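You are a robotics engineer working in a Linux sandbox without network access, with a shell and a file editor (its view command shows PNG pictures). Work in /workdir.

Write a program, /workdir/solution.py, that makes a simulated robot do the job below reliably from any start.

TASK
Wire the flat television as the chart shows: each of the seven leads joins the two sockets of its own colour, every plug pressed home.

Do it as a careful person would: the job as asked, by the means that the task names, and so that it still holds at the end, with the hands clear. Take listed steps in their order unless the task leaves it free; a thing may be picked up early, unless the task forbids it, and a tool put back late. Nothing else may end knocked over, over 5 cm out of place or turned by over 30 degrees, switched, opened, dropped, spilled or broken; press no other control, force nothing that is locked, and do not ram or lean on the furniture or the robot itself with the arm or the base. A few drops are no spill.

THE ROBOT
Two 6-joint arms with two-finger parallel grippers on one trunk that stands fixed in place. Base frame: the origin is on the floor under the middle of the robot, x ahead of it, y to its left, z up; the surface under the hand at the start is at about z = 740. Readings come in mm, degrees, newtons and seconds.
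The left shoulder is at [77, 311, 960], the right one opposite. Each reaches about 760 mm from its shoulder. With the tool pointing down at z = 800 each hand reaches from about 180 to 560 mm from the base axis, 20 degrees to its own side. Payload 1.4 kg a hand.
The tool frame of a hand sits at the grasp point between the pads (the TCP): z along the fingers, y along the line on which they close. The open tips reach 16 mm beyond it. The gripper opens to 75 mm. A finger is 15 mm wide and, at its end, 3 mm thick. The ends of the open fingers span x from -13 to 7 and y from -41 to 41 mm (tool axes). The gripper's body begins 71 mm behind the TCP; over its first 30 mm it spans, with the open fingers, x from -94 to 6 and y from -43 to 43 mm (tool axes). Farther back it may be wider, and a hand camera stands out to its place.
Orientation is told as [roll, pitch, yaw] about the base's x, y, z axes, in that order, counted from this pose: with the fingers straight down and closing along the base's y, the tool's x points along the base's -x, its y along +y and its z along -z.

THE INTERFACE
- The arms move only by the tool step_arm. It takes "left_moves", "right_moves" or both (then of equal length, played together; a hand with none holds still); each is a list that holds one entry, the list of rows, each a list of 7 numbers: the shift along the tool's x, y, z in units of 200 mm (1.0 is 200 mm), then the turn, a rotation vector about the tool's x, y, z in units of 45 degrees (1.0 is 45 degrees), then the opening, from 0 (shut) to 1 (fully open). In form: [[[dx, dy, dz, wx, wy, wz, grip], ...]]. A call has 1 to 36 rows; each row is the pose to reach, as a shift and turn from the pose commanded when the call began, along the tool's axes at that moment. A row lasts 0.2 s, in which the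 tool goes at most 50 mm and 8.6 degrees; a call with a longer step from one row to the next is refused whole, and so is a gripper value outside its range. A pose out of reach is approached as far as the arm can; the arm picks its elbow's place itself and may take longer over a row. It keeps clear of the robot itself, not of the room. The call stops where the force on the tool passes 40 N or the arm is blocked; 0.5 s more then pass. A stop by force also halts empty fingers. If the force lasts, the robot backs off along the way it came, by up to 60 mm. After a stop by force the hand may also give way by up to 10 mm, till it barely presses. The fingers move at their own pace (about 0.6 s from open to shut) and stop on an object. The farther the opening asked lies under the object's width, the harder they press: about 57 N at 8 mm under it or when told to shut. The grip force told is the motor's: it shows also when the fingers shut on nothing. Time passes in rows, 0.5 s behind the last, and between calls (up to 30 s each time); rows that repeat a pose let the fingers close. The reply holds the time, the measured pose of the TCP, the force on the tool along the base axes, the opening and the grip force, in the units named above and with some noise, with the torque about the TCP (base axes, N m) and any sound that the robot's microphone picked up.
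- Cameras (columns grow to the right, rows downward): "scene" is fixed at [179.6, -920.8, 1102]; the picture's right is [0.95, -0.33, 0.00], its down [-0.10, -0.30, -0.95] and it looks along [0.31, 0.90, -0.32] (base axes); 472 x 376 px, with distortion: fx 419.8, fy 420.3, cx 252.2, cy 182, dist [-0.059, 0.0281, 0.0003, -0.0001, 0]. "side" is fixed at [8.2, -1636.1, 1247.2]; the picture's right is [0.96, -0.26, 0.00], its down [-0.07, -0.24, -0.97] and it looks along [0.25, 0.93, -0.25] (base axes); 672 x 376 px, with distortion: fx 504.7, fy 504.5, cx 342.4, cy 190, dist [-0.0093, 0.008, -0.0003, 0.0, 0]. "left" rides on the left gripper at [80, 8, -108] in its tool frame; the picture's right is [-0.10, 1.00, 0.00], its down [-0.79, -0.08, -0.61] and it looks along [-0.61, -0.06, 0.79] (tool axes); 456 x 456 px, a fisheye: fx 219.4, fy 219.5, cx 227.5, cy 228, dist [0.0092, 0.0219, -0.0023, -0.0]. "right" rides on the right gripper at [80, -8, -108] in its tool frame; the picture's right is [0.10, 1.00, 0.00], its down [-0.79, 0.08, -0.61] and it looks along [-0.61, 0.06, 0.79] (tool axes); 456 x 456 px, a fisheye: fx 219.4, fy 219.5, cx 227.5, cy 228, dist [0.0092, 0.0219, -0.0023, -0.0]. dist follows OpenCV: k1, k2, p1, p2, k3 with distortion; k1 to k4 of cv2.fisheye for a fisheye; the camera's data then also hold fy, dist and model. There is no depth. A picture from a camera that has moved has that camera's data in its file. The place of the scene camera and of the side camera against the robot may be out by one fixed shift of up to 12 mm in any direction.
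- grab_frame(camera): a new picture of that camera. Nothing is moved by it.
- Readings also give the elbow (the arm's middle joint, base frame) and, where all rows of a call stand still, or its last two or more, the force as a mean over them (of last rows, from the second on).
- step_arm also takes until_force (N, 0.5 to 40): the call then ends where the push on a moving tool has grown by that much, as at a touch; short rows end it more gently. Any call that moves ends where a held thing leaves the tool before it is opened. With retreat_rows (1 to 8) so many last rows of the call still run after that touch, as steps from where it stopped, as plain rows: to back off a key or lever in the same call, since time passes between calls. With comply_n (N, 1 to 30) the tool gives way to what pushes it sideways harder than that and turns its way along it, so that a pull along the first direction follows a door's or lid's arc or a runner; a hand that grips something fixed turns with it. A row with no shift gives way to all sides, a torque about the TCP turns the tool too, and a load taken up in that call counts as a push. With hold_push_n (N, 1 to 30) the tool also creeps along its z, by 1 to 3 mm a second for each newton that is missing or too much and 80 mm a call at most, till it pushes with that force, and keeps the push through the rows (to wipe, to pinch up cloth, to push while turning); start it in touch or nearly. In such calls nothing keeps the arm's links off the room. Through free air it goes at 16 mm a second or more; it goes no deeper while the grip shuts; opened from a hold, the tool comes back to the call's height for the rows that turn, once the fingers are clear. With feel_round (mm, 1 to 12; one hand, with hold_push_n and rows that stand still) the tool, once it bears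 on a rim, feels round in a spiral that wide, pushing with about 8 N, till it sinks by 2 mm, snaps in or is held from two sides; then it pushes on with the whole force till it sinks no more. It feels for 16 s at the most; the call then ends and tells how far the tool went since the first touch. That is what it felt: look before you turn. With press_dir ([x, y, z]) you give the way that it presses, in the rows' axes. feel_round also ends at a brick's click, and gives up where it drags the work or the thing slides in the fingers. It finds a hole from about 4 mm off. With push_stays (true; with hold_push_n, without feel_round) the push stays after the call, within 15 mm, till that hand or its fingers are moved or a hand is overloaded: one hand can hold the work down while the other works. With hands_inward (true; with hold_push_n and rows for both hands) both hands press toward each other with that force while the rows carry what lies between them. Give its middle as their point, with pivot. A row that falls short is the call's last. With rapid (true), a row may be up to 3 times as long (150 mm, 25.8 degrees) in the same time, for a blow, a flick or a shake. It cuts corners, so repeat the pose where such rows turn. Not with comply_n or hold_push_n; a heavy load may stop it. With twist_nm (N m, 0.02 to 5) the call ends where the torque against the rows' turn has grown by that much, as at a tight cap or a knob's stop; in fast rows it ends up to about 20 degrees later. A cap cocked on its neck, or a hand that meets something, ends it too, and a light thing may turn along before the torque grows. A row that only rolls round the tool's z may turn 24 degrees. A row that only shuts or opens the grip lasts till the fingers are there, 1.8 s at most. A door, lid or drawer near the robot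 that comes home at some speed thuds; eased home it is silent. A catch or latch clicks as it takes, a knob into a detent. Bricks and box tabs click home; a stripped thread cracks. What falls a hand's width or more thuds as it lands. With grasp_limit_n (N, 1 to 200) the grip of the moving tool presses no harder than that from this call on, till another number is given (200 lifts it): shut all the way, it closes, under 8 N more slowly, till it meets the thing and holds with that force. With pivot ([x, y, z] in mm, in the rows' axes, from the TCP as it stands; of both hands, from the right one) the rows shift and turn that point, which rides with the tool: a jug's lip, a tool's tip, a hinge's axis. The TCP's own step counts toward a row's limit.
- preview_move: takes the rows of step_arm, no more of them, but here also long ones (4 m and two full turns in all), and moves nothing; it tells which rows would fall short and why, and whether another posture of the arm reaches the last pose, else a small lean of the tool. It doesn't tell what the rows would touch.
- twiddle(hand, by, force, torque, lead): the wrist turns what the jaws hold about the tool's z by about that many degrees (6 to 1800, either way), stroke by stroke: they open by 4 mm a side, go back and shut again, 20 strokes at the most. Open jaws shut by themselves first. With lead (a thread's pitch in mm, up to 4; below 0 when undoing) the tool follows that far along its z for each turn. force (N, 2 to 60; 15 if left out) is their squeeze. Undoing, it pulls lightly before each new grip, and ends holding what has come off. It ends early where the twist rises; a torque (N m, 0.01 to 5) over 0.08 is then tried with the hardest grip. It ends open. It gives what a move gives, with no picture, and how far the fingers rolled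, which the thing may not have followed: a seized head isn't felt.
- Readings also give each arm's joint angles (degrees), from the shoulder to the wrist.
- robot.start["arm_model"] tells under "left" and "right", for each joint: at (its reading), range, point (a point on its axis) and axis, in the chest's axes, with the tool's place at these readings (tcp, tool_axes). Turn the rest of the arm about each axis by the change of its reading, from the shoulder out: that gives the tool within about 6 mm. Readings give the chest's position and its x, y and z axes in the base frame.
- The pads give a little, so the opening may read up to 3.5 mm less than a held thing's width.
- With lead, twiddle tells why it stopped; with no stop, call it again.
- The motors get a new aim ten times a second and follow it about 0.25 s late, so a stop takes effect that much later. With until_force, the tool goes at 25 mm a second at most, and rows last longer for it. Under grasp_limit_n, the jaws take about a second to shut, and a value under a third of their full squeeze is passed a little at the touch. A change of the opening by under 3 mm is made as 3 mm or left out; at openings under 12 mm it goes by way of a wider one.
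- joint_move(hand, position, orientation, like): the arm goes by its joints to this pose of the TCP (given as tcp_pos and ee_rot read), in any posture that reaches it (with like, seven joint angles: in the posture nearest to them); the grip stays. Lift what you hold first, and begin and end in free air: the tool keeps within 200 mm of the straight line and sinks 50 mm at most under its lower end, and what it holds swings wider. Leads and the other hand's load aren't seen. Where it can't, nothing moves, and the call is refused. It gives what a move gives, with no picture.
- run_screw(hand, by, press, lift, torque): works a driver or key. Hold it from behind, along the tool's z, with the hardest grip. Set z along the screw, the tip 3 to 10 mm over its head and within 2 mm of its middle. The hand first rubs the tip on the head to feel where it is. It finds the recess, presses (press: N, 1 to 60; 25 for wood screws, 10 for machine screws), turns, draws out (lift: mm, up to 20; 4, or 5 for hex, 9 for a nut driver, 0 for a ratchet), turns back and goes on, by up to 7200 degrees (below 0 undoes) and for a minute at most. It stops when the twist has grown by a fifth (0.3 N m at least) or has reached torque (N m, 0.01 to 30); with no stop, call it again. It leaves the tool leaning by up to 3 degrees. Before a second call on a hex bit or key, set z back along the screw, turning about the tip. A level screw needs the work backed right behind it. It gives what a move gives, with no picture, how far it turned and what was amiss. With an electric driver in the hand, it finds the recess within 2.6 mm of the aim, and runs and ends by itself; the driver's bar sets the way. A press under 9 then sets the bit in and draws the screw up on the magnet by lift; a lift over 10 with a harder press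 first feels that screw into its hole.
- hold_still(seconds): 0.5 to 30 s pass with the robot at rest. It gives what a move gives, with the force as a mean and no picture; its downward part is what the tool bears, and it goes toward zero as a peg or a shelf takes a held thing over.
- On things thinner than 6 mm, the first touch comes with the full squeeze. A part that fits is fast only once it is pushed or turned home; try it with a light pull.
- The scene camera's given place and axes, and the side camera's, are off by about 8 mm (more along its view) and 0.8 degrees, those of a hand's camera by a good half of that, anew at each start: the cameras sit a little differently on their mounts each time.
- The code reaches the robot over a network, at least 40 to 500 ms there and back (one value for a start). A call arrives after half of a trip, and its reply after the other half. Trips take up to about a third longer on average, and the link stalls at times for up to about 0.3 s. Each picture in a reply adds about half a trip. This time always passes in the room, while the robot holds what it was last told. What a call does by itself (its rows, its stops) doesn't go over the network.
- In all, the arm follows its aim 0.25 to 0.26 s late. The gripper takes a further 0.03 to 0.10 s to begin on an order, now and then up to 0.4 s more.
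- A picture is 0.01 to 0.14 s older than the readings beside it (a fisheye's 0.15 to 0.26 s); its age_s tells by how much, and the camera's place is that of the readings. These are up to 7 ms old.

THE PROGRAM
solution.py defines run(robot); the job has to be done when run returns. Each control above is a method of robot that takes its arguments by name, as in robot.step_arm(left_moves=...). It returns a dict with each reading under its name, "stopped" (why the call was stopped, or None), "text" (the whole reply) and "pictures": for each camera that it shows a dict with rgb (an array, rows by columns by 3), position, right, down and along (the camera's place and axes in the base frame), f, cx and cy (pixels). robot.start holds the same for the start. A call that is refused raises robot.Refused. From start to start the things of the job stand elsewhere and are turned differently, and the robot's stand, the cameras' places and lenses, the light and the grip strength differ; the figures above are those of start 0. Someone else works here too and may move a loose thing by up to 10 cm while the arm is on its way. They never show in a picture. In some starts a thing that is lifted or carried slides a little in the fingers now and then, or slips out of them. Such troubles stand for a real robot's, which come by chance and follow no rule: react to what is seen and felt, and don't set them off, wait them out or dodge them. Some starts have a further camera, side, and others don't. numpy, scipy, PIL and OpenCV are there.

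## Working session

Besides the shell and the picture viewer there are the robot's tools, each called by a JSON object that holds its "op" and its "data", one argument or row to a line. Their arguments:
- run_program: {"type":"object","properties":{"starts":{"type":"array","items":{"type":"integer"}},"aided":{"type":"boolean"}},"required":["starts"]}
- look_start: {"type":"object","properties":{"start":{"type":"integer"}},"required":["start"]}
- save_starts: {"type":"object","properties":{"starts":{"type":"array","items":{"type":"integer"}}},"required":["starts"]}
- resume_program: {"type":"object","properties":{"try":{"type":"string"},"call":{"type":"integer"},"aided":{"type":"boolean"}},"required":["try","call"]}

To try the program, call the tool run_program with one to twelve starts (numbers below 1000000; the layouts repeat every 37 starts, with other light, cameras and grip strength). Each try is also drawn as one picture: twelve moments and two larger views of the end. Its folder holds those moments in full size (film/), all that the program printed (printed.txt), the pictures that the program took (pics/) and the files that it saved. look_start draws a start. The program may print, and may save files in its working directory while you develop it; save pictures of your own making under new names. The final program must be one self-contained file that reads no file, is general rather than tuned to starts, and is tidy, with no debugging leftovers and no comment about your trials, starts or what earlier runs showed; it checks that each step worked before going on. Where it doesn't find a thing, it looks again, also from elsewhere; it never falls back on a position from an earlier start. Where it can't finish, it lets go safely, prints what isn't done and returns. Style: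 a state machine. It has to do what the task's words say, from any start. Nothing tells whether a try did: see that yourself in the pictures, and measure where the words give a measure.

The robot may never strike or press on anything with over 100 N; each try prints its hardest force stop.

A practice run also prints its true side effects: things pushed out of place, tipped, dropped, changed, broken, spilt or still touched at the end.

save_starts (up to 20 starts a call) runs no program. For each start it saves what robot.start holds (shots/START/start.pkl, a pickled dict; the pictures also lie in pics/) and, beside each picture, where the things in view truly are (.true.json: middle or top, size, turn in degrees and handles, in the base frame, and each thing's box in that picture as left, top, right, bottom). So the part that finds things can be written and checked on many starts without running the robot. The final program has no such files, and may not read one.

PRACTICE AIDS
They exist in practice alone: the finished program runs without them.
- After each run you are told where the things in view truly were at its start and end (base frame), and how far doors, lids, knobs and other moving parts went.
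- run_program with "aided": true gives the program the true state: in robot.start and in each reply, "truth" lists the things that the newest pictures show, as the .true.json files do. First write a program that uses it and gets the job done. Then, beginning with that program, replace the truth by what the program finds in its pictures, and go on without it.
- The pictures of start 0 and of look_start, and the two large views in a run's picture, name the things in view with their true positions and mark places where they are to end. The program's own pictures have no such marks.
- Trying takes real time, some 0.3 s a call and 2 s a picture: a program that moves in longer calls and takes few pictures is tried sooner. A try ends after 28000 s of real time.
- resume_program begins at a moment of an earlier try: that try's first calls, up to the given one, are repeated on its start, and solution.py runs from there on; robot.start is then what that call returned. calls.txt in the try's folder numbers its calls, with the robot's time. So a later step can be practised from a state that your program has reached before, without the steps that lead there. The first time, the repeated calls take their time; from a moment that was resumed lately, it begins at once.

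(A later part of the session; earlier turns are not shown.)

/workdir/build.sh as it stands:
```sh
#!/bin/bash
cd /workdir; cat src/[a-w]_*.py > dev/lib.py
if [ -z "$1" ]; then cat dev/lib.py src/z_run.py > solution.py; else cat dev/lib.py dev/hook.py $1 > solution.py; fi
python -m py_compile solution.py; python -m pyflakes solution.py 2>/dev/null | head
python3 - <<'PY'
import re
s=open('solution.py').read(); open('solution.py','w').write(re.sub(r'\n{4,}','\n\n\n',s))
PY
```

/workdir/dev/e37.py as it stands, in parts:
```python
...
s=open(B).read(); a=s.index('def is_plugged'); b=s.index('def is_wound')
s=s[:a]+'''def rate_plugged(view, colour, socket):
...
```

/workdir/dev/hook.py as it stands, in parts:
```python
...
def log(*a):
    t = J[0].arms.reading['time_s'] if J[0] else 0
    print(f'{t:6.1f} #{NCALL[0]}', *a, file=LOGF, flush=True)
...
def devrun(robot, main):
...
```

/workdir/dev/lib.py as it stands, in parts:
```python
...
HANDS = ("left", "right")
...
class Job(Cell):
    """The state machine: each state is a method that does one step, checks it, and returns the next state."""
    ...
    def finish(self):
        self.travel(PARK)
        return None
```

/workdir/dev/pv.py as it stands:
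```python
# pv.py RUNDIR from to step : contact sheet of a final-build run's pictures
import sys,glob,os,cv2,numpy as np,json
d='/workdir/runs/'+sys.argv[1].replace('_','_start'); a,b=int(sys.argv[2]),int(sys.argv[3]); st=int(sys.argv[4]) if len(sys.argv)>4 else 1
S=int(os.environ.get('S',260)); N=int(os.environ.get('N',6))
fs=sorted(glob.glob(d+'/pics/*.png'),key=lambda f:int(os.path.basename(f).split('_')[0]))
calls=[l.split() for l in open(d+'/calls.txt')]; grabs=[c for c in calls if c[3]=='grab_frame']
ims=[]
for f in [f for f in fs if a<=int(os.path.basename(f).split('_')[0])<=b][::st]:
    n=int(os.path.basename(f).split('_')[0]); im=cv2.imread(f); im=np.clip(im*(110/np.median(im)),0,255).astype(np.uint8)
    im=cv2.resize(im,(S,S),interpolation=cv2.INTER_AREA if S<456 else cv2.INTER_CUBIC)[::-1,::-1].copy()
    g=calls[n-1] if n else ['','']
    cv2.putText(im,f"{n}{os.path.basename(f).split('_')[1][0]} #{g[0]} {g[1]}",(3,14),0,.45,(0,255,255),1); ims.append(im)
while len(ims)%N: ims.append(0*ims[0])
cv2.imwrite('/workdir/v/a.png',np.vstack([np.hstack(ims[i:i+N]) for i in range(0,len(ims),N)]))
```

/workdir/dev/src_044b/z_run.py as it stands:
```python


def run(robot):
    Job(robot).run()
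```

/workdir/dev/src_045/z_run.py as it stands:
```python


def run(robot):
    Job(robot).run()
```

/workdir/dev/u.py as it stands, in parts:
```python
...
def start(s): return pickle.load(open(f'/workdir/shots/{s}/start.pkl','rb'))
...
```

```bash
cd /workdir && sed -n 150,185p runs/045_start60/calls.txt | tr '\n' ';'; S=260 N=6 python dev/pv.py 045_60 135 175 1; cat src/e_cell.py | sed -n 1,110p
```

```text
150 294.9 s grab_frame;151 302.9 s step_arm;152 302.9 s grab_frame;153 303.2 s grab_frame;154 303.3 s grab_frame;155 306.4 s step_arm;156 306.5 s grab_frame;157 306.6 s grab_frame;158 309.7 s step_arm;159 309.8 s grab_frame;160 310.0 s grab_frame;161 313.0 s step_arm;162 313.1 s grab_frame;163 313.3 s grab_frame;164 315.6 s step_arm;165 317.6 s step_arm;166 319.2 s step_arm;167 319.3 s grab_frame;168 326.7 s step_arm;169 328.8 s hold_still;170 328.9 s grab_frame;171 333.9 s step_arm;172 334.1 s grab_frame;173 337.5 s step_arm;174 337.6 s grab_frame;175 341.0 s step_arm;176 341.1 s grab_frame;177 344.5 s step_arm;178 344.6 s grab_frame;179 347.2 s step_arm;180 347.2 s grab_frame;181 354.1 s step_arm;182 355.4 s step_arm;183 355.5 s grab_frame;184 358.5 s step_arm;185 358.8 s grab_frame;# ---------------------------------------------------------------- both arms and the lead between them

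class Cell:
    """The arms in the room, what they hold of the lead at hand, and the moves that have to respect both."""

    def __init__(self, robot):
        self.arms, self.room = Arms(robot), Room()
        self.colour, self.holds = None, {}

    def posture(self, hand):
        return Posture(hand, self.arms.joints(hand), self.arms.opening[hand])

    def anchors(self):
        """The backs of this lead's seated plugs."""
        return [place(self.room.socket(*key)) + (SEAT_HEIGHT + PLUG_BACK) * Z
                for key in self.room.seated if key[0] == self.colour]

    def length(self):
        """The cable's free length, which is less while it is wound round a finger."""
        return cable_length(self.colour) - 45 * any("hang" in hold.unfit for hold in self.holds.values())

    def looping(self, tools):
        """The cost of bending the lead towards a loop between the two hands; it would keep the kink."""
        (start, out), (end, back) = (self.holds[hand].outlet(tools[hand]) for hand in HANDS)
        span = (end - start) / cable_length(self.colour)
        bending = 8 - 4 * (out * back).sum(-1) + 12 * (span * (span - out + back)).sum(-1)
        return 0.3 * lack(norm(span), 0.45) + 0.4 * lack(14 - bending, 6)

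    def load_cost(self, postures):
        """The cost of pulling the held lead taut, of catching it with a hand, or of dragging it over things."""
        tools = {hand: postures[hand].tool for hand in self.holds}
        ends, cost = [self.holds[hand].outlet(tool)[0] for hand, tool in tools.items()] + self.anchors(), 0
        if tools and len(ends) > 1:
            cost = 3 * lack(self.length() - norm(ends[0] - ends[1]), 25)
        if len(tools) == 2:
            cost += self.looping(tools)
            cost += 2 * sum(self.holds[hand].winding(tools[hand], end) for hand, end in zip(tools, ends[::-1]))
        elif tools:
            (hand, tool), = tools.items()
            cable = self.free_cable(hand, tool)[..., 3::3, :]
            cost += 2 * self.holds[hand].winding(tool, cable[..., -1, :])
            cost += 0.5 * lack(postures[OTHER[hand]].distance(cable, 12), 15)
            cost += (len(ends) == 1) * lack(self.room.headroom(cable[..., -1, :]) - PLUG_BACK - PLUG_TIP, 70)
        return cost

    def travel(self, goals, load=True):
        """Bring the hands to their goals by a way that keeps clear of everything; an arm without a goal stays."""
        self.arms.pin_adrift()
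        start = np.concatenate([self.arms.joints(hand) for hand in HANDS])
        end = np.concatenate([inverse(hand, goals[hand])[0] if hand in goals else self.arms.joints(hand)
                              for hand in HANDS])
        free = np.repeat([hand in goals for hand in HANDS], 6)

        def course(x, count):
            t = np.linspace(0, 1, count + 2)[1:-1, None]
            paced = t + np.tanh(x[:, None, 12:]).repeat(6, -1) * np.sin(np.pi * t) / np.pi
            return start + (end - start) * paced + free * x[:, None, :12] * np.sqrt(np.sin(np.pi * t))

        def cost(x):
            q = course(x, 11)
            postures = {hand: Posture(hand, q[..., 6 * i:6 * i + 6], self.arms.opening[hand])
                        for i, hand in enumerate(HANDS)}
            total = sum(self.room.strain(postures[hand]) for hand in goals)
            total += postures["left"].crowding(postures["right"])
            total += load * self.load_cost(postures)
            return total.mean(-1) + 0.15 * total.max(-1) + np.square(x[:, :12] / 100).sum(-1)

        x, spread = np.zeros(14), np.array([8, 8, 10, 12, 10, 12] * 2 + [0.7, 0.7])
        for enough, width, count in ((0.04, 1, 160), (0.45, 2, 400), (0.7, 2.5, 400)):
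            if cost(x[None])[0] > enough:
                x, _ = optimise(cost, x, width * spread, count)
        count = int(np.clip(np.abs(end - start).max() / 8 + np.abs(x[:12]).max() / 3, 1, 9))
        q = np.vstack([course(x[None], count)[0], end])
        self.arms.sweep({hand: list(q[:, 6 * i:6 * i + 6]) for i, hand in enumerate(HANDS) if hand in goals})
        self.arms.pin_adrift()

    def viewpoint(self, hand, target, distance, yaw=0.0, pitch=0.0):
        """A pose, near the one asked for, from which the hand's camera has a free view of the target."""
        def poses(x):
            return shift(target) @ attitude(x[:, 0], x[:, 1]) @ shift(-CAMERA - x[:, 2:] * unit(Z - 0.12 * X))

        def cost(x):
            posture = Posture.at(hand, poses(x), self.arms.opening[hand])
            crowding = (OTHER[hand] in self.holds) * posture.crowding(self.posture(OTHER[hand]), 60)
            return self.room.strain(posture, 45) + crowding + 0.05 * np.square((x - wanted) / spread).sum(-1)

        wanted, spread = np.array([yaw, pitch, distance]), np.array([30, 15, 40.0])
        return poses(optimise(cost, wanted, spread, 100)[0][None])[0]

    def look_at(self, hand, target, distance, yaw=0.0, pitch=0.0):
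        """Take a picture of the target; the other hand makes way unless it holds the lead."""
        idle = {other: PARK[other] for other in HANDS if other not in self.holds}
        self.travel({**idle, hand: self.viewpoint(hand, target, distance, yaw, pitch)})
        return self.arms.look(hand)

    def free_cable(self, hand, tool):
        """Points on the cable from a hand to the lead's other plug, which is seated or hangs."""
        hold, anchors = self.holds[hand], self.anchors()
        start, way = hold.outlet(tool)
        if anchors:
            return cable_curve(start, way, anchors[0], Z, 13)
        return cable_curve(start, 0.45 * way, place(hold.far(tool, self.colour)) + PLUG_BACK * Z, Z, 13)

    def offering(self, holder, tool):
        """The cost of going to a stack of poses and holding the lead out there, and points on its free cable.

        A loose lead is best held well over the table, so that it would not fall to the floor if it slipped.
        """
        room, hold = self.room, self.holds[holder]
        posture, cable = Posture.at(holder, tool, 8), self.free_cable(holder, tool)
```

View /workdir/v/a.png

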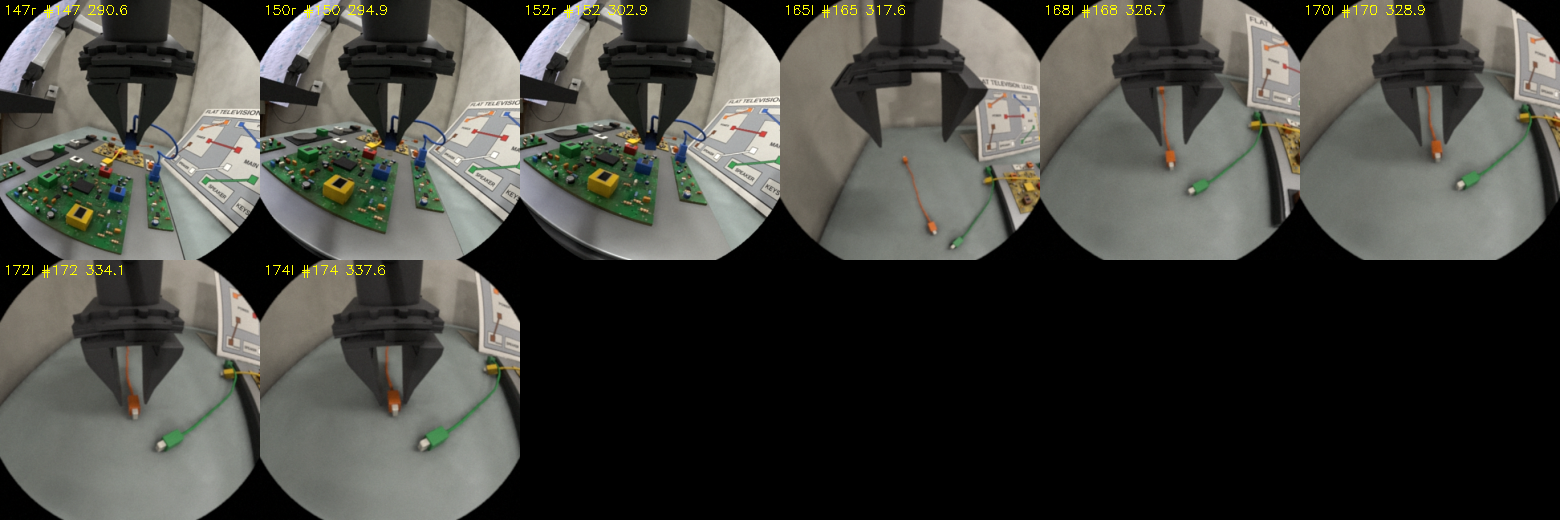

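```bash
cd /workdir && cat > dev/x8.py <<'EOF'
_po = plan_order
def plan_order(room):
    p = _po(room); j = J[0]
    room.seated |= {('blue', 0), ('blue', 1)}; j.arms.plugs_home = 2
    j.lies['yellow'] = np.array([604., 402, 744]); j.disturbed = {'yellow', 'green'}
    log(p, j.arms.offset, j.lies); return p
_fe = Job.fetch
def fetch(s):
    log('  disturbed', s.disturbed, s.colour)
    if not s.disturbed: s.finish(); raise RuntimeError('enough')
    return _fe(s)
Job.fetch = fetch
class Again:
    def __init__(s, r):
        s.r, s.Refused = r, r.Refused
        pics = {h: r.grab_frame(camera=h)['pictures'][h] for h in HANDS}
        s.start = dict(r.start); s.start['pictures'] = pics
    def __getattr__(s, n): return getattr(s.r, n)
def run(robot):
    CAP[0] = 170
    devrun(Again(robot), lambda j: j.run())
EOF
./build.sh dev/x8.py
```

```text
(no output)
```

{"op": "resume_program", "data": {
  "try": "045_start60",
  "call": 135,
  "aided": true
}}

```text
start 60: the program ran to its end; ended at 442 s after 78 calls; force stops 0; side effects: none; picture: runs/048_start60/film.png
truly, at the start (base frame, mm): brown lead middle [487.0, -211.0, 745.0]; brown plug middle [379.0, -234.0, 748.0], turned -81.0 degrees; brown plug middle [593.0, -180.0, 748.0], turned -71.0 degrees; orange lead middle [616.0, 503.0, 744.0]; orange plug middle [500.0, 468.0, 748.0], turned -73.0 degrees; orange plug middle [731.0, 537.0, 748.0], turned -73.0 degrees; red lead middle [577.0, -318.0, 744.0]; red plug middle [451.0, -302.0, 748.0], turned -97.0 degrees; red plug middle [704.0, -335.0, 748.0], turned -97.0 degrees; blue lead middle [491.0, 370.0, 744.0]; blue plug middle [369.0, 361.0, 748.0], turned -86.0 degrees; blue plug middle [612.0, 378.0, 748.0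], turned -86.0 degrees; yellow lead middle [605.0, 411.0, 744.0]; yellow plug middle [490.0, 355.0, 748.0], turned -63.0 degrees; yellow plug middle [724.0, 461.0, 748.0], turned -70.0 degrees; white lead middle [609.0, -208.0, 744.0]
truly, at the end (base frame, mm): brown lead middle [487.0, -211.0, 745.0]; brown plug middle [379.0, -234.0, 748.0], turned -81.0 degrees; brown plug middle [593.0, -180.0, 748.0], turned -71.0 degrees; orange lead middle [616.0, 503.0, 744.0]; orange plug middle [500.0, 468.0, 748.0], turned -73.0 degrees; orange plug middle [731.0, 537.0, 748.0], turned -73.0 degrees; red lead middle [577.0, -318.0, 744.0]; red plug middle [451.0, -302.0, 748.0], turned -97.0 degrees; red plug middle [704.0, -335.0, 748.0], turned -97.0 degrees; blue lead middle [584.0, 22.0, 821.0]; blue plug middle [604.0, 60.0, 786.0], turned -8.0 degrees; blue plug middle [532.0, -20.0, 786.0], turned 169.0 degrees; yellow lead middle [537.0, 452.0, 751.0]; yellow plug middle [443.0, 375.0, 749.0], turned 33.0 degrees; yellow plug middle [635.0, 533.0, 747.0], turned -136.0 degrees; white lead middle [609.0, -208.0, 744.0]
RuntimeError('enough')
seated 2 cpu 42
```

```bash
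cd /workdir; sed -n '/\[.blue/,$p' runs/048_start60/log.txt | cut -c1-200 | head -70
```

```text
 341.3 #32 ['blue', 'orange', 'red', 'brown', 'white', 'green', 'yellow'] {'left': array([ 0.3, -0.2,  0.1,  0.3,  0.6,  3.7]), 'right': array([-0.4,  0.4,  0.1,  1.2,  0.2, -1.3])} {'green': array([5
 341.3 #32   disturbed {'yellow', 'green'} green
 341.3 #32 FETCH green None  ('right', ('green', 1), 90, False) {}
 350.8 #34    lead green 0.87 [648.5 271.8 744. ] [467.9 415.2 744. ]
 350.8 #34   disturbed {'yellow'} yellow
 350.8 #34 FETCH yellow None  ('right', ('yellow', 1), 90, False) {}
 389.6 #54    lead yellow 0.41 [503.   76.5 770.5] [593.6 287.6 763. ]
 395.9 #56   pick left 0.90 [503.  77. 785.] 98 False
 395.9 #56   pick right 1.19 [501.  74. 785.] 120 False
 403.3 #59    lead yellow 0.75 [505.7  71.1 770.5] [548.9 151.  770.5]
 403.3 #59    plug l 0.67 in tool [ 8.6  0.1 70.8] 88 -4 d [  0.1   2.9  -0.4   5.9   9.9 -90.7] err [-2.6 -5.7  5.7]
 403.3 #59   pick left 0.88 [508.  75. 785.] 87 True
 406.9 #61    plug l 0.88 in tool [ 3.1  4.9 39.7] 77 -1 d [-3.6 -1.3  1.6 -0.3 -0.1  0.4] err [-3.5 -6.   6.2]
 410.2 #63    plug l 0.78 in tool [ 4.2  1.2 23.6] 78 0 d [-2.4 -0.2  1.1  0.7 -0.5  0.1] err [-3.5 -5.9  5.1]
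 413.4 #65    plug l 0.83 in tool [ 2.2  1.2 11.6] 76 -1 d [-1.3 -0.1  0.5  0.4  1.6 -0.5] err [-3.4 -5.6  4. ]
 415.7 #66   grip left 0 gap 15.1 z [507.5  73.2 786.8]
 417.3 #67    opt 4 0.62 [-81.7 115.2   6.7  49.7] 0.0
 421.6 #69    plug l 0.61 in tool [ 1.4  0.4 12.6] 76 2 d [ 0.1  0.4 -0.2  1.9  0.2  2.2] err [-0.9 -1.3  1.7]
 421.6 #69 LAY_DOWN yellow None  ('right', ('yellow', 1), 90, False) {'left': (76, 5, 'w')}
 431.9 #72   grip left 26 gap 26.2 z [442.9 369.4 765.3]
 433.5 #73   disturbed {'green'} green
 433.5 #73 FETCH green None  ('right', ('green', 1), 90, False) {}
 436.9 #75    lead green 0.85 [643.1 274.  744. ] [460.8 409.3 744. ]
 436.9 #75   disturbed set() orange
 436.9 #75 FINISH orange None  ('left', ('orange', 1), 0, False) {}
 441.9 #76 Traceback (most recent call last):
  File "solution.py", line 2559, in devrun
    try: main(J[0])
         ~~~~^^^^^^
  File "solution.py", line 2605, in <lambda>
    devrun(Again(robot), lambda j: j.run())
                                   ~~~~~^^
  File "solution.py", line 1785, in run
    state, done = state(), state
                  ~~~~~^^
  File "solution.py", line 2594, in fetch
    if not s.disturbed: s.finish(); raise RuntimeError('enough')
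                                    ^^^^^^^^^^^^^^^^^^^^^^^^^^^^
RuntimeError: enough

 441.9 #76 WALL {'joint_move': 1, 'njoint_move': 2, 'step_arm': 120, 'nstep_arm': 40, 'grab_frame': 23, 'ngrab_frame': 34}
```

View /workdir/runs/048_start60/film.png

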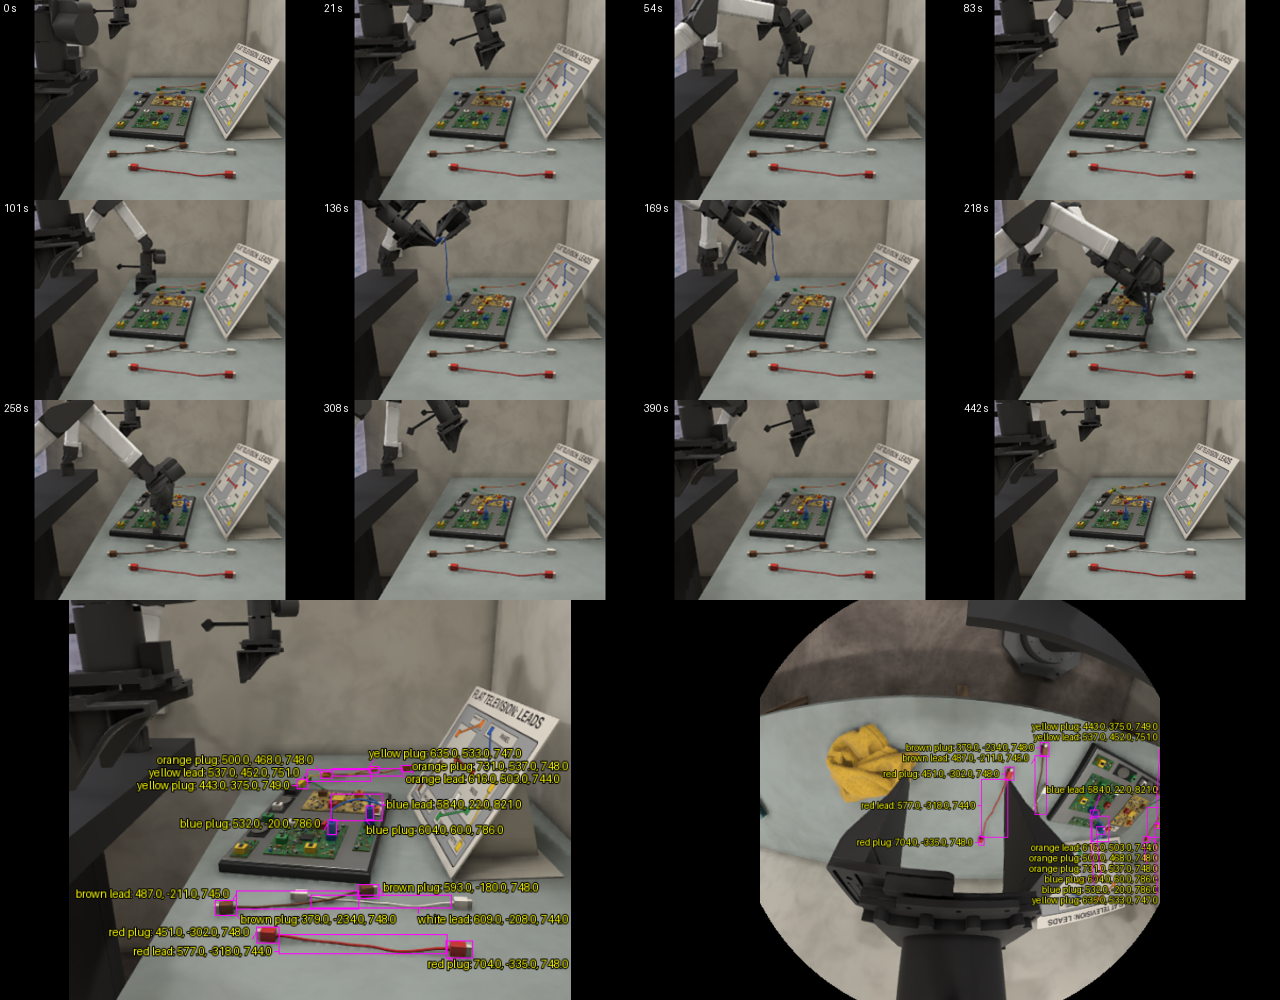

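```bash
cd /workdir && ./build.sh && wc -l solution.py && awk 'length>120' solution.py | wc -l && grep -n -i -E "truth|open\(|pickle|trial|start [0-9]|debug|log\(" solution.py | head; cp solution.py dev/solution_049.py; cp -r src dev/src_049; ls runs | sed 's/.*start//' | sort -n | uniq | tr '\n' ' '
```

```text
2450 solution.py
0
225:        image = np.log(self.rgb + 0.15)
592:        mismatch = (self.free @ (np.log1p(misfit) + np.log(variance / noise).sum(1) / 8)
775:        on, *beside = np.log(sample(view.rgb, uv) + 0.05)
0 1 2 3 4 5 6 7 8 9 10 11 12 13 14 15 16 17 18 19 20 21 22 23 24 25 26 27 28 29 30 31 32 33 34 35 36 37 38 39 40 41 42 43 44 45 46 47 48 49 50 51 52 53 54 55 56 57 58 59 60 61 62 63 72 76 78 80 82 83 85 88 91 93 97 
```

{"op": "run_program", "data": {
  "starts": [64,65,66,67,68,69,70,71,73,74,75,77]
}}

```text
start 64: the program ran to its end; ended at 1461 s after 777 calls; force stops 1, the hardest at 40 N; side effects: none; picture: runs/049_start64/film.png
truly, at the start (base frame, mm): brown lead middle [444.0, -212.0, 745.0]; brown plug middle [339.0, -182.0, 748.0], turned -99.0 degrees; brown plug middle [541.0, -264.0, 748.0], turned -125.0 degrees; orange lead middle [556.0, 482.0, 744.0]; orange plug middle [446.0, 433.0, 748.0], turned -66.0 degrees; orange plug middle [665.0, 534.0, 748.0], turned -63.0 degrees; red lead middle [495.0, -214.0, 744.0]; red plug middle [382.0, -275.0, 748.0], turned -63.0 degrees; red plug middle [610.0, -157.0, 748.0], turned -68.0 degrees; blue lead middle [519.0, 402.0, 744.0]; blue plug middle [399.0, 383.0, 748.0], turned -78.0 degrees; blue plug middle [640.0, 412.0, 748.0], turned -88.0 degrees; yellow lead middle [420.0, 473.0, 744.0]; yellow plug middle [298.0, 511.0, 748.0],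 turned -107.0 degrees; yellow plug middle [542.0, 432.0, 748.0], turned -109.0 degrees; white lead middle [591.0, -82.0, 744.0]
truly, at the end (base frame, mm): brown lead middle [383.0, 277.0, 841.0]; brown plug middle [418.0, 280.0, 786.0], turned -171.0 degrees; brown plug middle [338.0, 295.0, 786.0], turned 10.0 degrees; orange lead middle [528.0, 248.0, 843.0]; orange plug middle [497.0, 300.0, 786.0], turned -169.0 degrees; orange plug middle [559.0, 214.0, 786.0], turned 8.0 degrees; red lead middle [456.0, 154.0, 812.0]; red plug middle [487.0, 95.0, 786.0], turned -172.0 degrees; red plug middle [467.0, 213.0, 786.0], turned 12.0 degrees; blue lead middle [528.0, 105.0, 826.0]; blue plug middle [568.0, 150.0, 786.0], turned 9.0 degrees; blue plug middle [525.0, 51.0, 786.0], turned 8.0 degrees; yellow lead middle [455.0, -34.0, 845.0]; yellow plug middle [510.0, -13.0, 786.0], turned -172.0 degrees; yellow plug middle [398.0, -55.0, 786.0], turned -172.0 degrees; white lead middle [384.0, 115.0, 840.0]
blue, take_over: the plug is out of reach
All seven leads are wired.

start 65: the program ran to its end; ended at 1621 s after 832 calls; force stops 2, the hardest at 40 N; side effects: none; picture: runs/049_start65/film.png
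truly, at the start (base frame, mm): brown lead middle [502.0, -190.0, 745.0]; brown plug middle [414.0, -258.0, 748.0], turned -52.0 degrees; brown plug middle [591.0, -125.0, 748.0], turned -57.0 degrees; orange lead middle [533.0, 460.0, 744.0]; orange plug middle [413.0, 475.0, 748.0], turned -96.0 degrees; orange plug middle [653.0, 446.0, 748.0], turned -97.0 degrees; red lead middle [355.0, -231.0, 744.0]; red plug middle [227.0, -222.0, 748.0], turned -94.0 degrees; red plug middle [483.0, -241.0, 748.0], turned -96.0 degrees; blue lead middle [420.0, 350.0, 744.0]; blue plug middle [298.0, 336.0, 748.0], turned -83.0 degrees; blue plug middle [541.0, 363.0, 748.0], turned -84.0 degrees; yellow lead middle [457.0, 439.0, 744.0]; yellow plug middle [333.0, 406.0, 748.0], turned -80.0 degrees; yellow plug middle [579.0, 479.0, 748.0], turned -75.0 degrees; white lead middle [441.0, -213.0, 744.0]
truly, at the end (base frame, mm): brown lead middle [329.0, 249.0, 843.0]; brown plug middle [370.0, 237.0, 786.0], turned 176.0 degrees; brown plug middle [295.0, 269.0, 786.0], turned -2.0 degrees; orange lead middle [485.0, 202.0, 840.0]; orange plug middle [452.0, 238.0, 786.0], turned -1.0 degrees; orange plug middle [495.0, 142.0, 786.0], turned 179.0 degrees; red lead middle [406.0, 104.0, 849.0]; red plug middle [400.0, 40.0, 786.0], turned -2.0 degrees; red plug middle [404.0, 161.0, 786.0], turned -1.0 degrees; blue lead middle [464.0, 30.0, 847.0]; blue plug middle [490.0, 77.0, 786.0], turned 178.0 degrees; blue plug middle [428.0, -11.0, 786.0], turned 177.0 degrees; yellow lead middle [327.0, -52.0, 824.0]; yellow plug middle [400.0, -70.0, 786.0], turned -1.0 degrees; yellow plug middle [281.0, -88.0, 786.0], turned 176.0 degrees; white lead middle [296.0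, 90.0, 815.0]
orange, seat: the plug has shifted in the fingers
All seven leads are wired.

start 66: the program ran to its end; ended at 1380 s after 714 calls; force stops 0; side effects: none; picture: runs/049_start66/film.png
truly, at the start (base frame, mm): brown lead middle [457.0, -282.0, 744.0]; brown plug middle [350.0, -307.0, 748.0], turned -79.0 degrees; brown plug middle [564.0, -252.0, 748.0], turned -73.0 degrees; orange lead middle [522.0, 457.0, 744.0]; orange plug middle [402.0, 470.0, 748.0], turned -96.0 degrees; orange plug middle [642.0, 444.0, 748.0], turned -96.0 degrees; red lead middle [395.0, -286.0, 744.0]; red plug middle [271.0, -318.0, 748.0], turned -76.0 degrees; red plug middle [520.0, -256.0, 748.0], turned -78.0 degrees; blue lead middle [527.0, 295.0, 744.0]; blue plug middle [407.0, 319.0, 748.0], turned -101.0 degrees; blue plug middle [646.0, 271.0, 748.0], turned -101.0 degrees; yellow lead middle [497.0, 392.0, 744.0]; yellow plug middle [369.0, 380.0, 748.0], turned -86.0 degrees; yellow plug middle [623.0, 411.0, 748.0], turned -81.0 degrees; white lead middle [421.0, -221.0, 744.0]
truly, at the end (base frame, mm): brown lead middle [366.0, 185.0, 839.0]; brown plug middle [401.0, 181.0, 786.0], turned 174.0 degrees; brown plug middle [328.0, 217.0, 786.0], turned -5.0 degrees; orange lead middle [504.0, 131.0, 846.0]; orange plug middle [483.0, 180.0, 786.0], turned 175.0 degrees; orange plug middle [520.0, 80.0, 786.0], turned -7.0 degrees; red lead middle [425.0, 49.0, 849.0]; red plug middle [419.0, -16.0, 786.0], turned -6.0 degrees; red plug middle [431.0, 104.0, 786.0], turned -5.0 degrees; blue lead middle [469.0, -26.0, 845.0]; blue plug middle [511.0, 16.0, 786.0], turned -5.0 degrees; blue plug middle [444.0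, -68.0, 786.0], turned -7.0 degrees; yellow lead middle [337.0, -112.0, 823.0]; yellow plug middle [413.0, -126.0, 786.0], turned -4.0 degrees; yellow plug middle [294.0, -137.0, 786.0], turned -4.0 degrees; white lead middle [319.0, 39.0, 817.0]
orange, take_over: the plug is out of reach
All seven leads are wired.

start 67: the program ran to its end; ended at 1642 s after 747 calls; force stops 2, the hardest at 40 N; side effects: none; picture: runs/049_start67/film.png
truly, at the start (base frame, mm): brown lead middle [380.0, -286.0, 745.0]; brown plug middle [271.0, -280.0, 747.0], turned 173.0 degrees; brown plug middle [486.0, -259.0, 746.0], turned -138.0 degrees; orange lead middle [526.0, 397.0, 744.0]; orange plug middle [406.0, 380.0, 748.0], turned -82.0 degrees; orange plug middle [646.0, 413.0, 748.0], turned -82.0 degrees; red lead middle [472.0, -401.0, 744.0]; red plug middle [345.0, -422.0, 748.0], turned -81.0 degrees; red plug middle [598.0, -381.0, 748.0], turned -81.0 degrees; blue lead middle [481.0, 255.0, 744.0]; blue plug middle [359.0, 255.0, 748.0], turned -90.0 degrees; blue plug middle [603.0, 255.0, 748.0], turned -90.0 degrees; yellow lead middle [506.0, 337.0, 744.0]; yellow plug middle [380.0, 315.0, 748.0], turned -80.0 degrees; yellow plug middle [632.0, 360.0, 748.0], turned -80.0 degrees; white lead middle [443.0, -291.0, 745.0]
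truly, at the end (base frame, mm): brown lead middle [287.0, 156.0, 815.0]; brown plug middle [259.0, 135.0, 786.0], turned -166.0 degrees; brown plug middle [340.0, 128.0, 786.0], turned -165.0 degrees; orange lead middle [438.0, 92.0, 827.0]; orange plug middle [418.0, 153.0, 786.0], turned -164.0 degrees; orange plug middle [486.0, 74.0, 786.0], turned 15.0 degrees; red lead middle [393.0, -1.0, 841.0]; red plug middle [426.0, -52.0, 786.0], turned -166.0 degrees; red plug middle [395.0, 65.0, 786.0], turned -165.0 degrees; blue lead middle [473.0, -47.0, 842.0]; blue plug middle [501.0, 10.0, 786.0], turned 15.0 degrees; blue plug middle [467.0, -92.0, 786.0], turned 14.0 degrees; yellow lead middle [383.0, -160.0, 825.0]; yellow plug middle [458.0, -156.0, 786.0], turned 16.0 degrees; yellow plug middle [350.0, -209.0, 786.0], turned -166.0 degrees; white lead middle [346.0, -37.0, 839.0]
All seven leads are wired.

start 68: the program ran to its end; ended at 1446 s after 738 calls; force stops 0; side effects: none; picture: runs/049_start68/film.png
truly, at the start (base frame, mm): brown lead middle [503.0, -361.0, 744.0]; brown plug middle [396.0, -390.0, 748.0], turned -75.0 degrees; brown plug middle [609.0, -332.0, 748.0], turned -75.0 degrees; orange lead middle [601.0, 413.0, 744.0]; orange plug middle [488.0, 457.0, 748.0], turned -111.0 degrees; orange plug middle [713.0, 369.0, 748.0], turned -111.0 degrees; red lead middle [569.0, -310.0, 744.0]; red plug middle [441.0, -308.0, 748.0], turned -87.0 degrees; red plug middle [696.0, -320.0, 748.0], turned -96.0 degrees; blue lead middle [426.0, 273.0, 745.0]; blue plug middle [306.0, 287.0, 748.0], turned -92.0 degrees; blue plug middle [545.0, 248.0, 748.0], turned -103.0 degrees; yellow lead middle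 [430.0, 262.0, 744.0]; yellow plug middle [310.0, 218.0, 748.0], turned -77.0 degrees; yellow plug middle [550.0, 308.0, 748.0], turned -75.0 degrees; white lead middle [470.0, -298.0, 744.0]
truly, at the end (base frame, mm): brown lead middle [462.0, 148.0, 840.0]; brown plug middle [503.0, 139.0, 786.0], turned 175.0 degrees; brown plug middle [431.0, 176.0, 786.0], turned -8.0 degrees; orange lead middle [618.0, 81.0, 840.0]; orange plug middle [585.0, 136.0, 786.0], turned 175.0 degrees; orange plug middle [620.0, 36.0, 786.0], turned 173.0 degrees; red lead middle [533.0, -2.0, 847.0]; red plug middle [518.0, -59.0, 786.0], turned 173.0 degrees; red plug middle [532.0, 62.0, 786.0], turned -7.0 degrees; blue lead middle [587.0, -86.0, 831.0]; blue plug middle [611.0, -29.0, 786.0], turned 172.0 degrees; blue plug middle [542.0, -111.0, 786.0], turned -8.0 degrees; yellow lead middle [434.0, -159.0, 812.0]; yellow plug middle [510.0, -168.0, 786.0], turned 174.0 degrees; yellow plug middle [391.0, -178.0, 786.0], turned -7.0 degrees; white lead middle [452.0, -21.0, 818.0]
white, take_over: the plug sits badly in the fingers
All seven leads are wired.

start 69: the program ran to its end; ended at 1467 s after 654 calls; force stops 1, the hardest at 40 N; side effects: none; picture: runs/049_start69/film.png
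truly, at the start (base frame, mm): brown lead middle [289.0, -346.0, 744.0]; brown plug middle [193.0, -292.0, 748.0], turned -116.0 degrees; brown plug middle [380.0, -409.0, 748.0], turned -127.0 degrees; orange lead middle [416.0, 413.0, 744.0]; orange plug middle [295.0, 419.0, 748.0], turned -93.0 degrees; orange plug middle [536.0, 406.0, 748.0], turned -93.0 degrees; red lead middle [381.0, -371.0, 744.0]; red plug middle [268.0, -312.0, 748.0], turned -117.0 degrees; red plug middle [495.0, -430.0, 748.0], turned -117.0 degrees; blue lead middle [332.0, 224.0, 744.0]; blue plug middle [210.0, 217.0, 748.0], turned -86.0 degrees; blue plug middle [453.0, 231.0, 748.0], turned -87.0 degrees; yellow lead middle [373.0, 305.0, 744.0]; yellow plug middle [245.0, 304.0, 748.0], turned -90.0 degrees; yellow plug middle [501.0, 306.0, 748.0], turned -90.0 degrees; white lead middle [465.0, -304.0, 744.0]
truly, at the end (base frame, mm): brown lead middle [361.0, 172.0, 821.0]; brown plug middle [397.0, 132.0, 786.0], turned 178.0 degrees; brown plug middle [323.0, 165.0, 786.0], turned 178.0 degrees; orange lead middle [500.0, 84.0, 844.0]; orange plug middle [479.0, 132.0, 786.0], turned -2.0 degrees; orange plug middle [519.0, 34.0, 786.0], turned -5.0 degrees; red lead middle [432.0, -9.0, 848.0]; red plug middle [421.0, -66.0, 786.0], turned -4.0 degrees; red plug middle [429.0, 55.0, 786.0], turned -3.0 degrees; blue lead middle [464.0, -80.0, 801.0]; blue plug middle [513.0, -31.0, 786.0], turned -4.0 degrees; blue plug middle [448.0, -117.0, 786.0], turned -5.0 degrees; yellow lead middle [346.0, -160.0, 826.0]; yellow plug middle [419.0, -175.0, 786.0], turned -3.0 degrees; yellow plug middle [299.0, -190.0, 786.0], turned -5.0 degrees; white lead middle [319.0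, -22.0, 835.0]
All seven leads are wired.

start 70: the program ran to its end; ended at 1487 s after 777 calls; force stops 0; side effects: none; picture: runs/049_start70/film.png
truly, at the start (base frame, mm): brown lead middle [436.0, -416.0, 744.0]; brown plug middle [326.0, -402.0, 748.0], turned -97.0 degrees; brown plug middle [546.0, -430.0, 748.0], turned -97.0 degrees; orange lead middle [514.0, 300.0, 744.0]; orange plug middle [399.0, 337.0, 748.0], turned -108.0 degrees; orange plug middle [629.0, 264.0, 748.0], turned -108.0 degrees; red lead middle [362.0, -355.0, 744.0]; red plug middle [239.0, -329.0, 748.0], turned -92.0 degrees; red plug middle [479.0, -404.0, 748.0], turned -113.0 degrees; blue lead middle [439.0, 203.0, 744.0]; blue plug middle [317.0, 194.0, 748.0], turned -86.0 degrees; blue plug middle [560.0, 212.0, 748.0], turned -86.0 degrees; yellow lead middle [356.0, 265.0, 745.0]; yellow plug middle [233.0, 301.0, 748.0], turned -105.0 degrees; yellow plug middle [478.0, 224.0, 748.0], turned -111.0 degrees; white lead middle [399.0, -361.0, 745.0]
truly, at the end (base frame, mm): brown lead middle [387.0, 94.0, 820.0]; brown plug middle [433.0, 88.0, 786.0], turned 168.0 degrees; brown plug middle [364.0, 130.0, 786.0], turned 169.0 degrees; orange lead middle [499.0, 28.0, 818.0]; orange plug middle [514.0, 77.0, 786.0], turned -11.0 degrees; orange plug middle [540.0, -25.0, 786.0], turned 168.0 degrees; red lead middle [445.0, -54.0, 849.0]; red plug middle [430.0, -111.0, 786.0], turned -13.0 degrees; red plug middle [454.0, 7.0, 786.0], turned -11.0 degrees; blue lead middle [471.0, -138.0, 811.0]; blue plug middle [525.0, -90.0, 786.0], turned -12.0 degrees; blue plug middle [449.0, -166.0, 786.0], turned -14.0 degrees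; yellow lead middle [348.0, -192.0, 827.0]; yellow plug middle [412.0, -219.0, 786.0], turned -10.0 degrees; yellow plug middle [292.0, -218.0, 786.0], turned 167.0 degrees; white lead middle [350.0, -47.0, 809.0]
blue, seat: the hand is held back
All seven leads are wired.

start 71: the program ran to its end; ended at 1606 s after 760 calls; force stops 2, the hardest at 40 N; side effects: none; picture: runs/049_start71/film.png
truly, at the start (base frame, mm): brown lead middle [295.0, -286.0, 744.0]; brown plug middle [184.0, -291.0, 748.0], turned -88.0 degrees; brown plug middle [405.0, -283.0, 748.0], turned -89.0 degrees; orange lead middle [442.0, 486.0, 744.0]; orange plug middle [322.0, 483.0, 748.0], turned -87.0 degrees; orange plug middle [562.0, 473.0, 748.0], turned -103.0 degrees; red lead middle [384.0, -336.0, 744.0]; red plug middle [256.0, -335.0, 748.0], turned -90.0 degrees; red plug middle [512.0, -337.0, 748.0], turned -91.0 degrees; blue lead middle [433.0, 340.0, 744.0]; blue plug middle [312.0, 328.0, 748.0], turned -84.0 degrees; blue plug middle [554.0, 351.0, 748.0], turned -85.0 degrees; yellow lead middle [381.0, 299.0, 744.0]; yellow plug middle [253.0, 289.0, 748.0], turned -86.0 degrees; yellow plug middle [509.0, 309.0, 748.0], turned -86.0 degrees; white lead middle [424.0, -261.0, 744.0]
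truly, at the end (base frame, mm): brown lead middle [336.0, 187.0, 809.0]; brown plug middle [393.0, 183.0, 786.0], turned -176.0 degrees; brown plug middle [315.0, 207.0, 786.0], turned -176.0 degrees; orange lead middle [492.0, 142.0, 845.0]; orange plug middle [474.0, 192.0, 786.0], turned 4.0 degrees; orange plug middle [524.0, 99.0, 786.0], turned 2.0 degrees; red lead middle [434.0, 57.0, 847.0]; red plug middle [438.0, -11.0, 786.0], turned 2.0 degrees; red plug middle [433.0, 110.0, 786.0], turned 4.0 degrees; blue lead middle [508.0, -18.0, 845.0]; blue plug middle [525.0, 34.0, 786.0], turned -176.0 degrees; blue plug middle [470.0, -59.0, 786.0], turned -179.0 degrees; yellow lead middle [377.0, -121.0, 824.0]; yellow plug middle [448.0, -120.0, 786.0], turned 4.0 degrees; yellow plug middle [331.0, -148.0, 786.0], turned 3.0 degrees; white lead middle [349.0, 23.0, 841.0]
white, take_hanging: the fingers do not get round the plug
white, take_hanging: the hands cannot meet at the hanging plug
All seven leads are wired.

start 73: the program ran to its end; ended at 1800 s after 882 calls; force stops 1, the hardest at 40 N; side effects: none; picture: runs/049_start73/film.png
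truly, at the start (base frame, mm): brown lead middle [597.0, -323.0, 744.0]; brown plug middle [487.0, -322.0, 748.0], turned -90.0 degrees; brown plug middle [708.0, -324.0, 748.0], turned -91.0 degrees; orange lead middle [533.0, 393.0, 744.0]; orange plug middle [413.0, 377.0, 748.0], turned -82.0 degrees; orange plug middle [653.0, 410.0, 748.0], turned -82.0 degrees; red lead middle [450.0, -367.0, 744.0]; red plug middle [333.0, -317.0, 748.0], turned -113.0 degrees; red plug middle [568.0, -417.0, 748.0], turned -113.0 degrees; blue lead middle [451.0, 249.0, 744.0]; blue plug middle [330.0, 260.0, 748.0], turned -95.0 degrees; blue plug middle [573.0, 238.0, 748.0], turned -95.0 degrees; yellow lead middle [565.0, 325.0, 744.0]; yellow plug middle [437.0, 317.0, 748.0], turned -86.0 degrees; yellow plug middle [693.0, 334.0, 748.0], turned -86.0 degrees; white lead middle [567.0, -293.0, 744.0]
truly, at the end (base frame, mm): brown lead middle [424.0, 145.0, 827.0]; brown plug middle [467.0, 131.0, 786.0], turned 174.0 degrees; brown plug middle [395.0, 167.0, 786.0], turned 175.0 degrees; orange lead middle [578.0, 74.0, 840.0]; orange plug middle [550.0, 128.0, 786.0], turned 176.0 degrees; orange plug middle [585.0, 28.0, 786.0], turned -5.0 degrees; red lead middle [497.0, 11.0, 803.0]; red plug middle [496.0, 53.0, 786.0], turned 174.0 degrees; red plug middle [483.0, -66.0, 786.0], turned 174.0 degrees; blue lead middle [533.0, -67.0, 803.0]; blue plug middle [508.0, -120.0, 786.0], turned -4.0 degrees; blue plug middle [576.0, -36.0, 786.0], turned -4.0 degrees; yellow lead middle [418.0, -196.0, 827.0]; yellow plug middle [477.0, -176.0, 786.0], turned -5.0 degrees; yellow plug middle [357.0, -187.0, 786.0], turned 173.0 degrees; white lead middle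 [416.0, -10.0, 813.0]
white, take_hanging: the fingers do not get round the plug
white, take_hanging: the hanging plug is not to be seen
All seven leads are wired.

start 74: the program ran to its end; ended at 3295 s after 1586 calls; force stops 1, the hardest at 40 N; side effects: none; picture: runs/049_start74/film.png
truly, at the start (base frame, mm): brown lead middle [603.0, -294.0, 744.0]; brown plug middle [500.0, -335.0, 748.0], turned -69.0 degrees; brown plug middle [706.0, -254.0, 748.0], turned -69.0 degrees; orange lead middle [415.0, 338.0, 744.0]; orange plug middle [306.0, 286.0, 748.0], turned -64.0 degrees; orange plug middle [524.0, 391.0, 748.0], turned -64.0 degrees; red lead middle [591.0, -430.0, 744.0]; red plug middle [470.0, -473.0, 748.0], turned -71.0 degrees; red plug middle [712.0, -388.0, 748.0], turned -71.0 degrees; blue lead middle [479.0, 258.0, 744.0]; blue plug middle [357.0, 267.0, 748.0], turned -94.0 degrees; blue plug middle [600.0, 248.0, 748.0], turned -94.0 degrees; yellow lead middle [538.0, 290.0, 744.0]; yellow plug middle [410.0, 295.0, 748.0], turned -92.0 degrees; yellow plug middle [666.0, 287.0, 748.0], turned -92.0 degrees; white lead middle [489.0, -271.0, 744.0]
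truly, at the end (base frame, mm): brown lead middle [391.0, 149.0, 812.0]; brown plug middle [446.0, 142.0, 786.0], turned 168.0 degrees; brown plug middle [376.0, 182.0, 786.0], turned -9.0 degrees; orange lead middle [536.0, 65.0, 819.0]; orange plug middle [528.0, 132.0, 786.0], turned -12.0 degrees; orange plug middle [557.0, 31.0, 786.0], turned -12.0 degrees; red lead middle [440.0, -6.0, 825.0]; red plug middle [448.0, -56.0, 786.0], turned -12.0 degrees; red plug middle [470.0, 61.0, 786.0], turned 169.0 degrees; blue lead middle [456.0, 347.0, 746.0]; blue plug middle [555.0, 388.0, 746.0], turned 163.0 degrees; blue plug middle [366.0, 286.0, 746.0], turned -77.0 degrees; yellow lead middle [371.0, -139.0, 824.0]; yellow plug middle [434.0, -166.0, 786.0], turned -9.0 degrees; yellow plug middle [314.0, -168.0, 786.0], turned 170.0 degrees; white lead middle [360.0, 6.0, 810.0]
orange, take_hanging: the fingers do not get round the plug
blue, take_hanging: the hands cannot meet at the hanging plug
blue, take_hanging: the hands cannot meet at the hanging plug
blue, take_hanging: the hands cannot meet at the hanging plug
blue, take_hanging: the hands cannot meet at the hanging plug
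blue, take_hanging: the hands cannot meet at the hanging plug
blue, take_hanging: the plug is not well between the fingers
blue, take_hanging: the hands cannot meet at the hanging plug
blue, take_hanging: the hands cannot meet at the hanging plug
blue, take_hanging: the hands cannot meet at the hanging plug
blue, take_hanging: the plug sits badly in the fingers
blue, take_hanging: the hands cannot meet at the hanging plug
blue, recover: row 2 steps farther than a row can; nothing moved
blue, take_hanging: the hands cannot meet at the hanging plug
blue, take_hanging: the hands cannot meet at the hanging plug
blue, take_hanging: the hands cannot meet at the hanging plug
blue, recover: row 2 steps farther than a row can; nothing moved
blue, take_hanging: the hands cannot meet at the hanging plug
blue, take_hanging: the hands cannot meet at the hanging plug
blue, take_hanging: the hands cannot meet at the hanging plug
blue, take_hanging: the hands cannot meet at the hanging plug
blue, take_hanging: the hands cannot meet at the hanging plug
blue, take_hanging: the hands cannot meet at the hanging plug
blue, take_hanging: the hands cannot meet at the hanging plug
Not wired: blue.

start 75: the program ran to its end; ended at 1521 s after 773 calls; force stops 0; side effects: none; picture: runs/049_start75/film.png
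truly, at the start (base frame, mm): brown lead middle [459.0, -244.0, 744.0]; brown plug middle [353.0, -213.0, 748.0], turned -106.0 degrees; brown plug middle [565.0, -275.0, 748.0], turned -106.0 degrees; orange lead middle [474.0, 483.0, 744.0]; orange plug middle [354.0, 487.0, 748.0], turned -96.0 degrees; orange plug middle [595.0, 489.0, 748.0], turned -86.0 degrees; red lead middle [442.0, -355.0, 744.0]; red plug middle [315.0, -370.0, 748.0], turned -83.0 degrees; red plug middle [570.0, -340.0, 748.0], turned -83.0 degrees; blue lead middle [421.0, 333.0, 744.0]; blue plug middle [308.0, 380.0, 748.0], turned -113.0 degrees; blue plug middle [533.0, 285.0, 748.0], turned -113.0 degrees; yellow lead middle [322.0, 399.0, 744.0]; yellow plug middle [194.0, 406.0, 748.0], turned -93.0 degrees; yellow plug middle [450.0, 393.0, 748.0], turned -93.0 degrees; white lead middle [407.0, -151.0, 744.0]
truly, at the end (base frame, mm): brown lead middle [270.0, 262.0, 822.0]; brown plug middle [229.0, 249.0, 786.0], turned 0.0 degrees; brown plug middle [306.0, 223.0, 786.0], turned 1.0 degrees; orange lead middle [415.0, 193.0, 807.0]; orange plug middle [388.0, 229.0, 786.0], turned 2.0 degrees; orange plug middle [436.0, 136.0, 786.0], turned 2.0 degrees; red lead middle [345.0, 90.0, 849.0]; red plug middle [348.0, 28.0, 786.0], turned 1.0 degrees; red plug middle [345.0, 149.0, 786.0], turned 3.0 degrees; blue lead middle [391.0, 35.0, 838.0]; blue plug middle [436.0, 71.0, 786.0], turned 0.0 degrees; blue plug middle [379.0, -21.0, 786.0], turned 0.0 degrees; yellow lead middle [272.0, -106.0, 805.0]; yellow plug middle [238.0, -107.0, 786.0], turned -179.0 degrees; yellow plug middle [355.0, -82.0, 786.0], turned -178.0 degrees; white lead middle [248.0, 57.0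, 805.0]
white, take_hanging: the plug sits badly in the fingers
blue, take_hanging: the hanging plug is not to be seen
All seven leads are wired.

start 77: the program ran to its end; ended at 1809 s after 818 calls; force stops 1, the hardest at 40 N; side effects: none; picture: runs/049_start77/film.png
truly, at the start (base frame, mm): brown lead middle [314.0, -205.0, 744.0]; brown plug middle [206.0, -185.0, 748.0], turned -100.0 degrees; brown plug middle [423.0, -224.0, 748.0], turned -100.0 degrees; orange lead middle [319.0, 539.0, 744.0]; orange plug middle [198.0, 542.0, 748.0], turned -92.0 degrees; orange plug middle [440.0, 535.0, 748.0], turned -92.0 degrees; red lead middle [508.0, -277.0, 744.0]; red plug middle [380.0, -278.0, 748.0], turned -90.0 degrees; red plug middle [636.0, -276.0, 748.0], turned -90.0 degrees; blue lead middle [301.0, 358.0, 744.0]; blue plug middle [180.0, 354.0, 748.0], turned -88.0 degrees; blue plug middle [423.0, 362.0, 748.0], turned -88.0 degrees; yellow lead middle [338.0, 382.0, 744.0]; yellow plug middle [210.0, 389.0, 748.0], turned -93.0 degrees; yellow plug middle [466.0, 374.0, 748.0], turned -93.0 degrees; white lead middle [393.0, -183.0, 744.0]
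truly, at the end (base frame, mm): brown lead middle [320.0, 277.0, 817.0]; brown plug middle [374.0, 263.0, 786.0], turned 179.0 degrees; brown plug middle [299.0, 294.0, 786.0], turned 179.0 degrees; orange lead middle [454.0, 206.0, 819.0]; orange plug middle [456.0, 265.0, 786.0], turned -1.0 degrees; orange plug middle [499.0, 169.0, 786.0], turned -1.0 degrees; red lead middle [389.0, 130.0, 842.0]; red plug middle [404.0, 67.0, 786.0], turned 177.0 degrees; red plug middle [408.0, 188.0, 786.0], turned 178.0 degrees; blue lead middle [442.0, 65.0, 818.0]; blue plug middle [495.0, 104.0, 786.0], turned 179.0 degrees; blue plug middle [433.0, 16.0, 786.0], turned -4.0 degrees; yellow lead middle [336.0, -28.0, 831.0]; yellow plug middle [405.0, -43.0, 786.0], turned -2.0 degrees; yellow plug middle [287.0, -63.0, 786.0], turned 177.0 degrees; white lead middle [305.0, 119.0, 815.0]
brown, fetch: a move was stopped (stopped in row 6 (right hand): the held thing left the tool; the commanded pose is now the measured one)
brown, take_over: the plug sits badly in the fingers
yellow, seat: a move was stopped (stopped in row 22 (left hand): the held thing left the tool; the commanded pose is now the measured one)
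yellow, take_hanging: the fingers do not get round the plug
yellow, take_hanging: the plug is not well between the fingers
All seven leads are wired.
```

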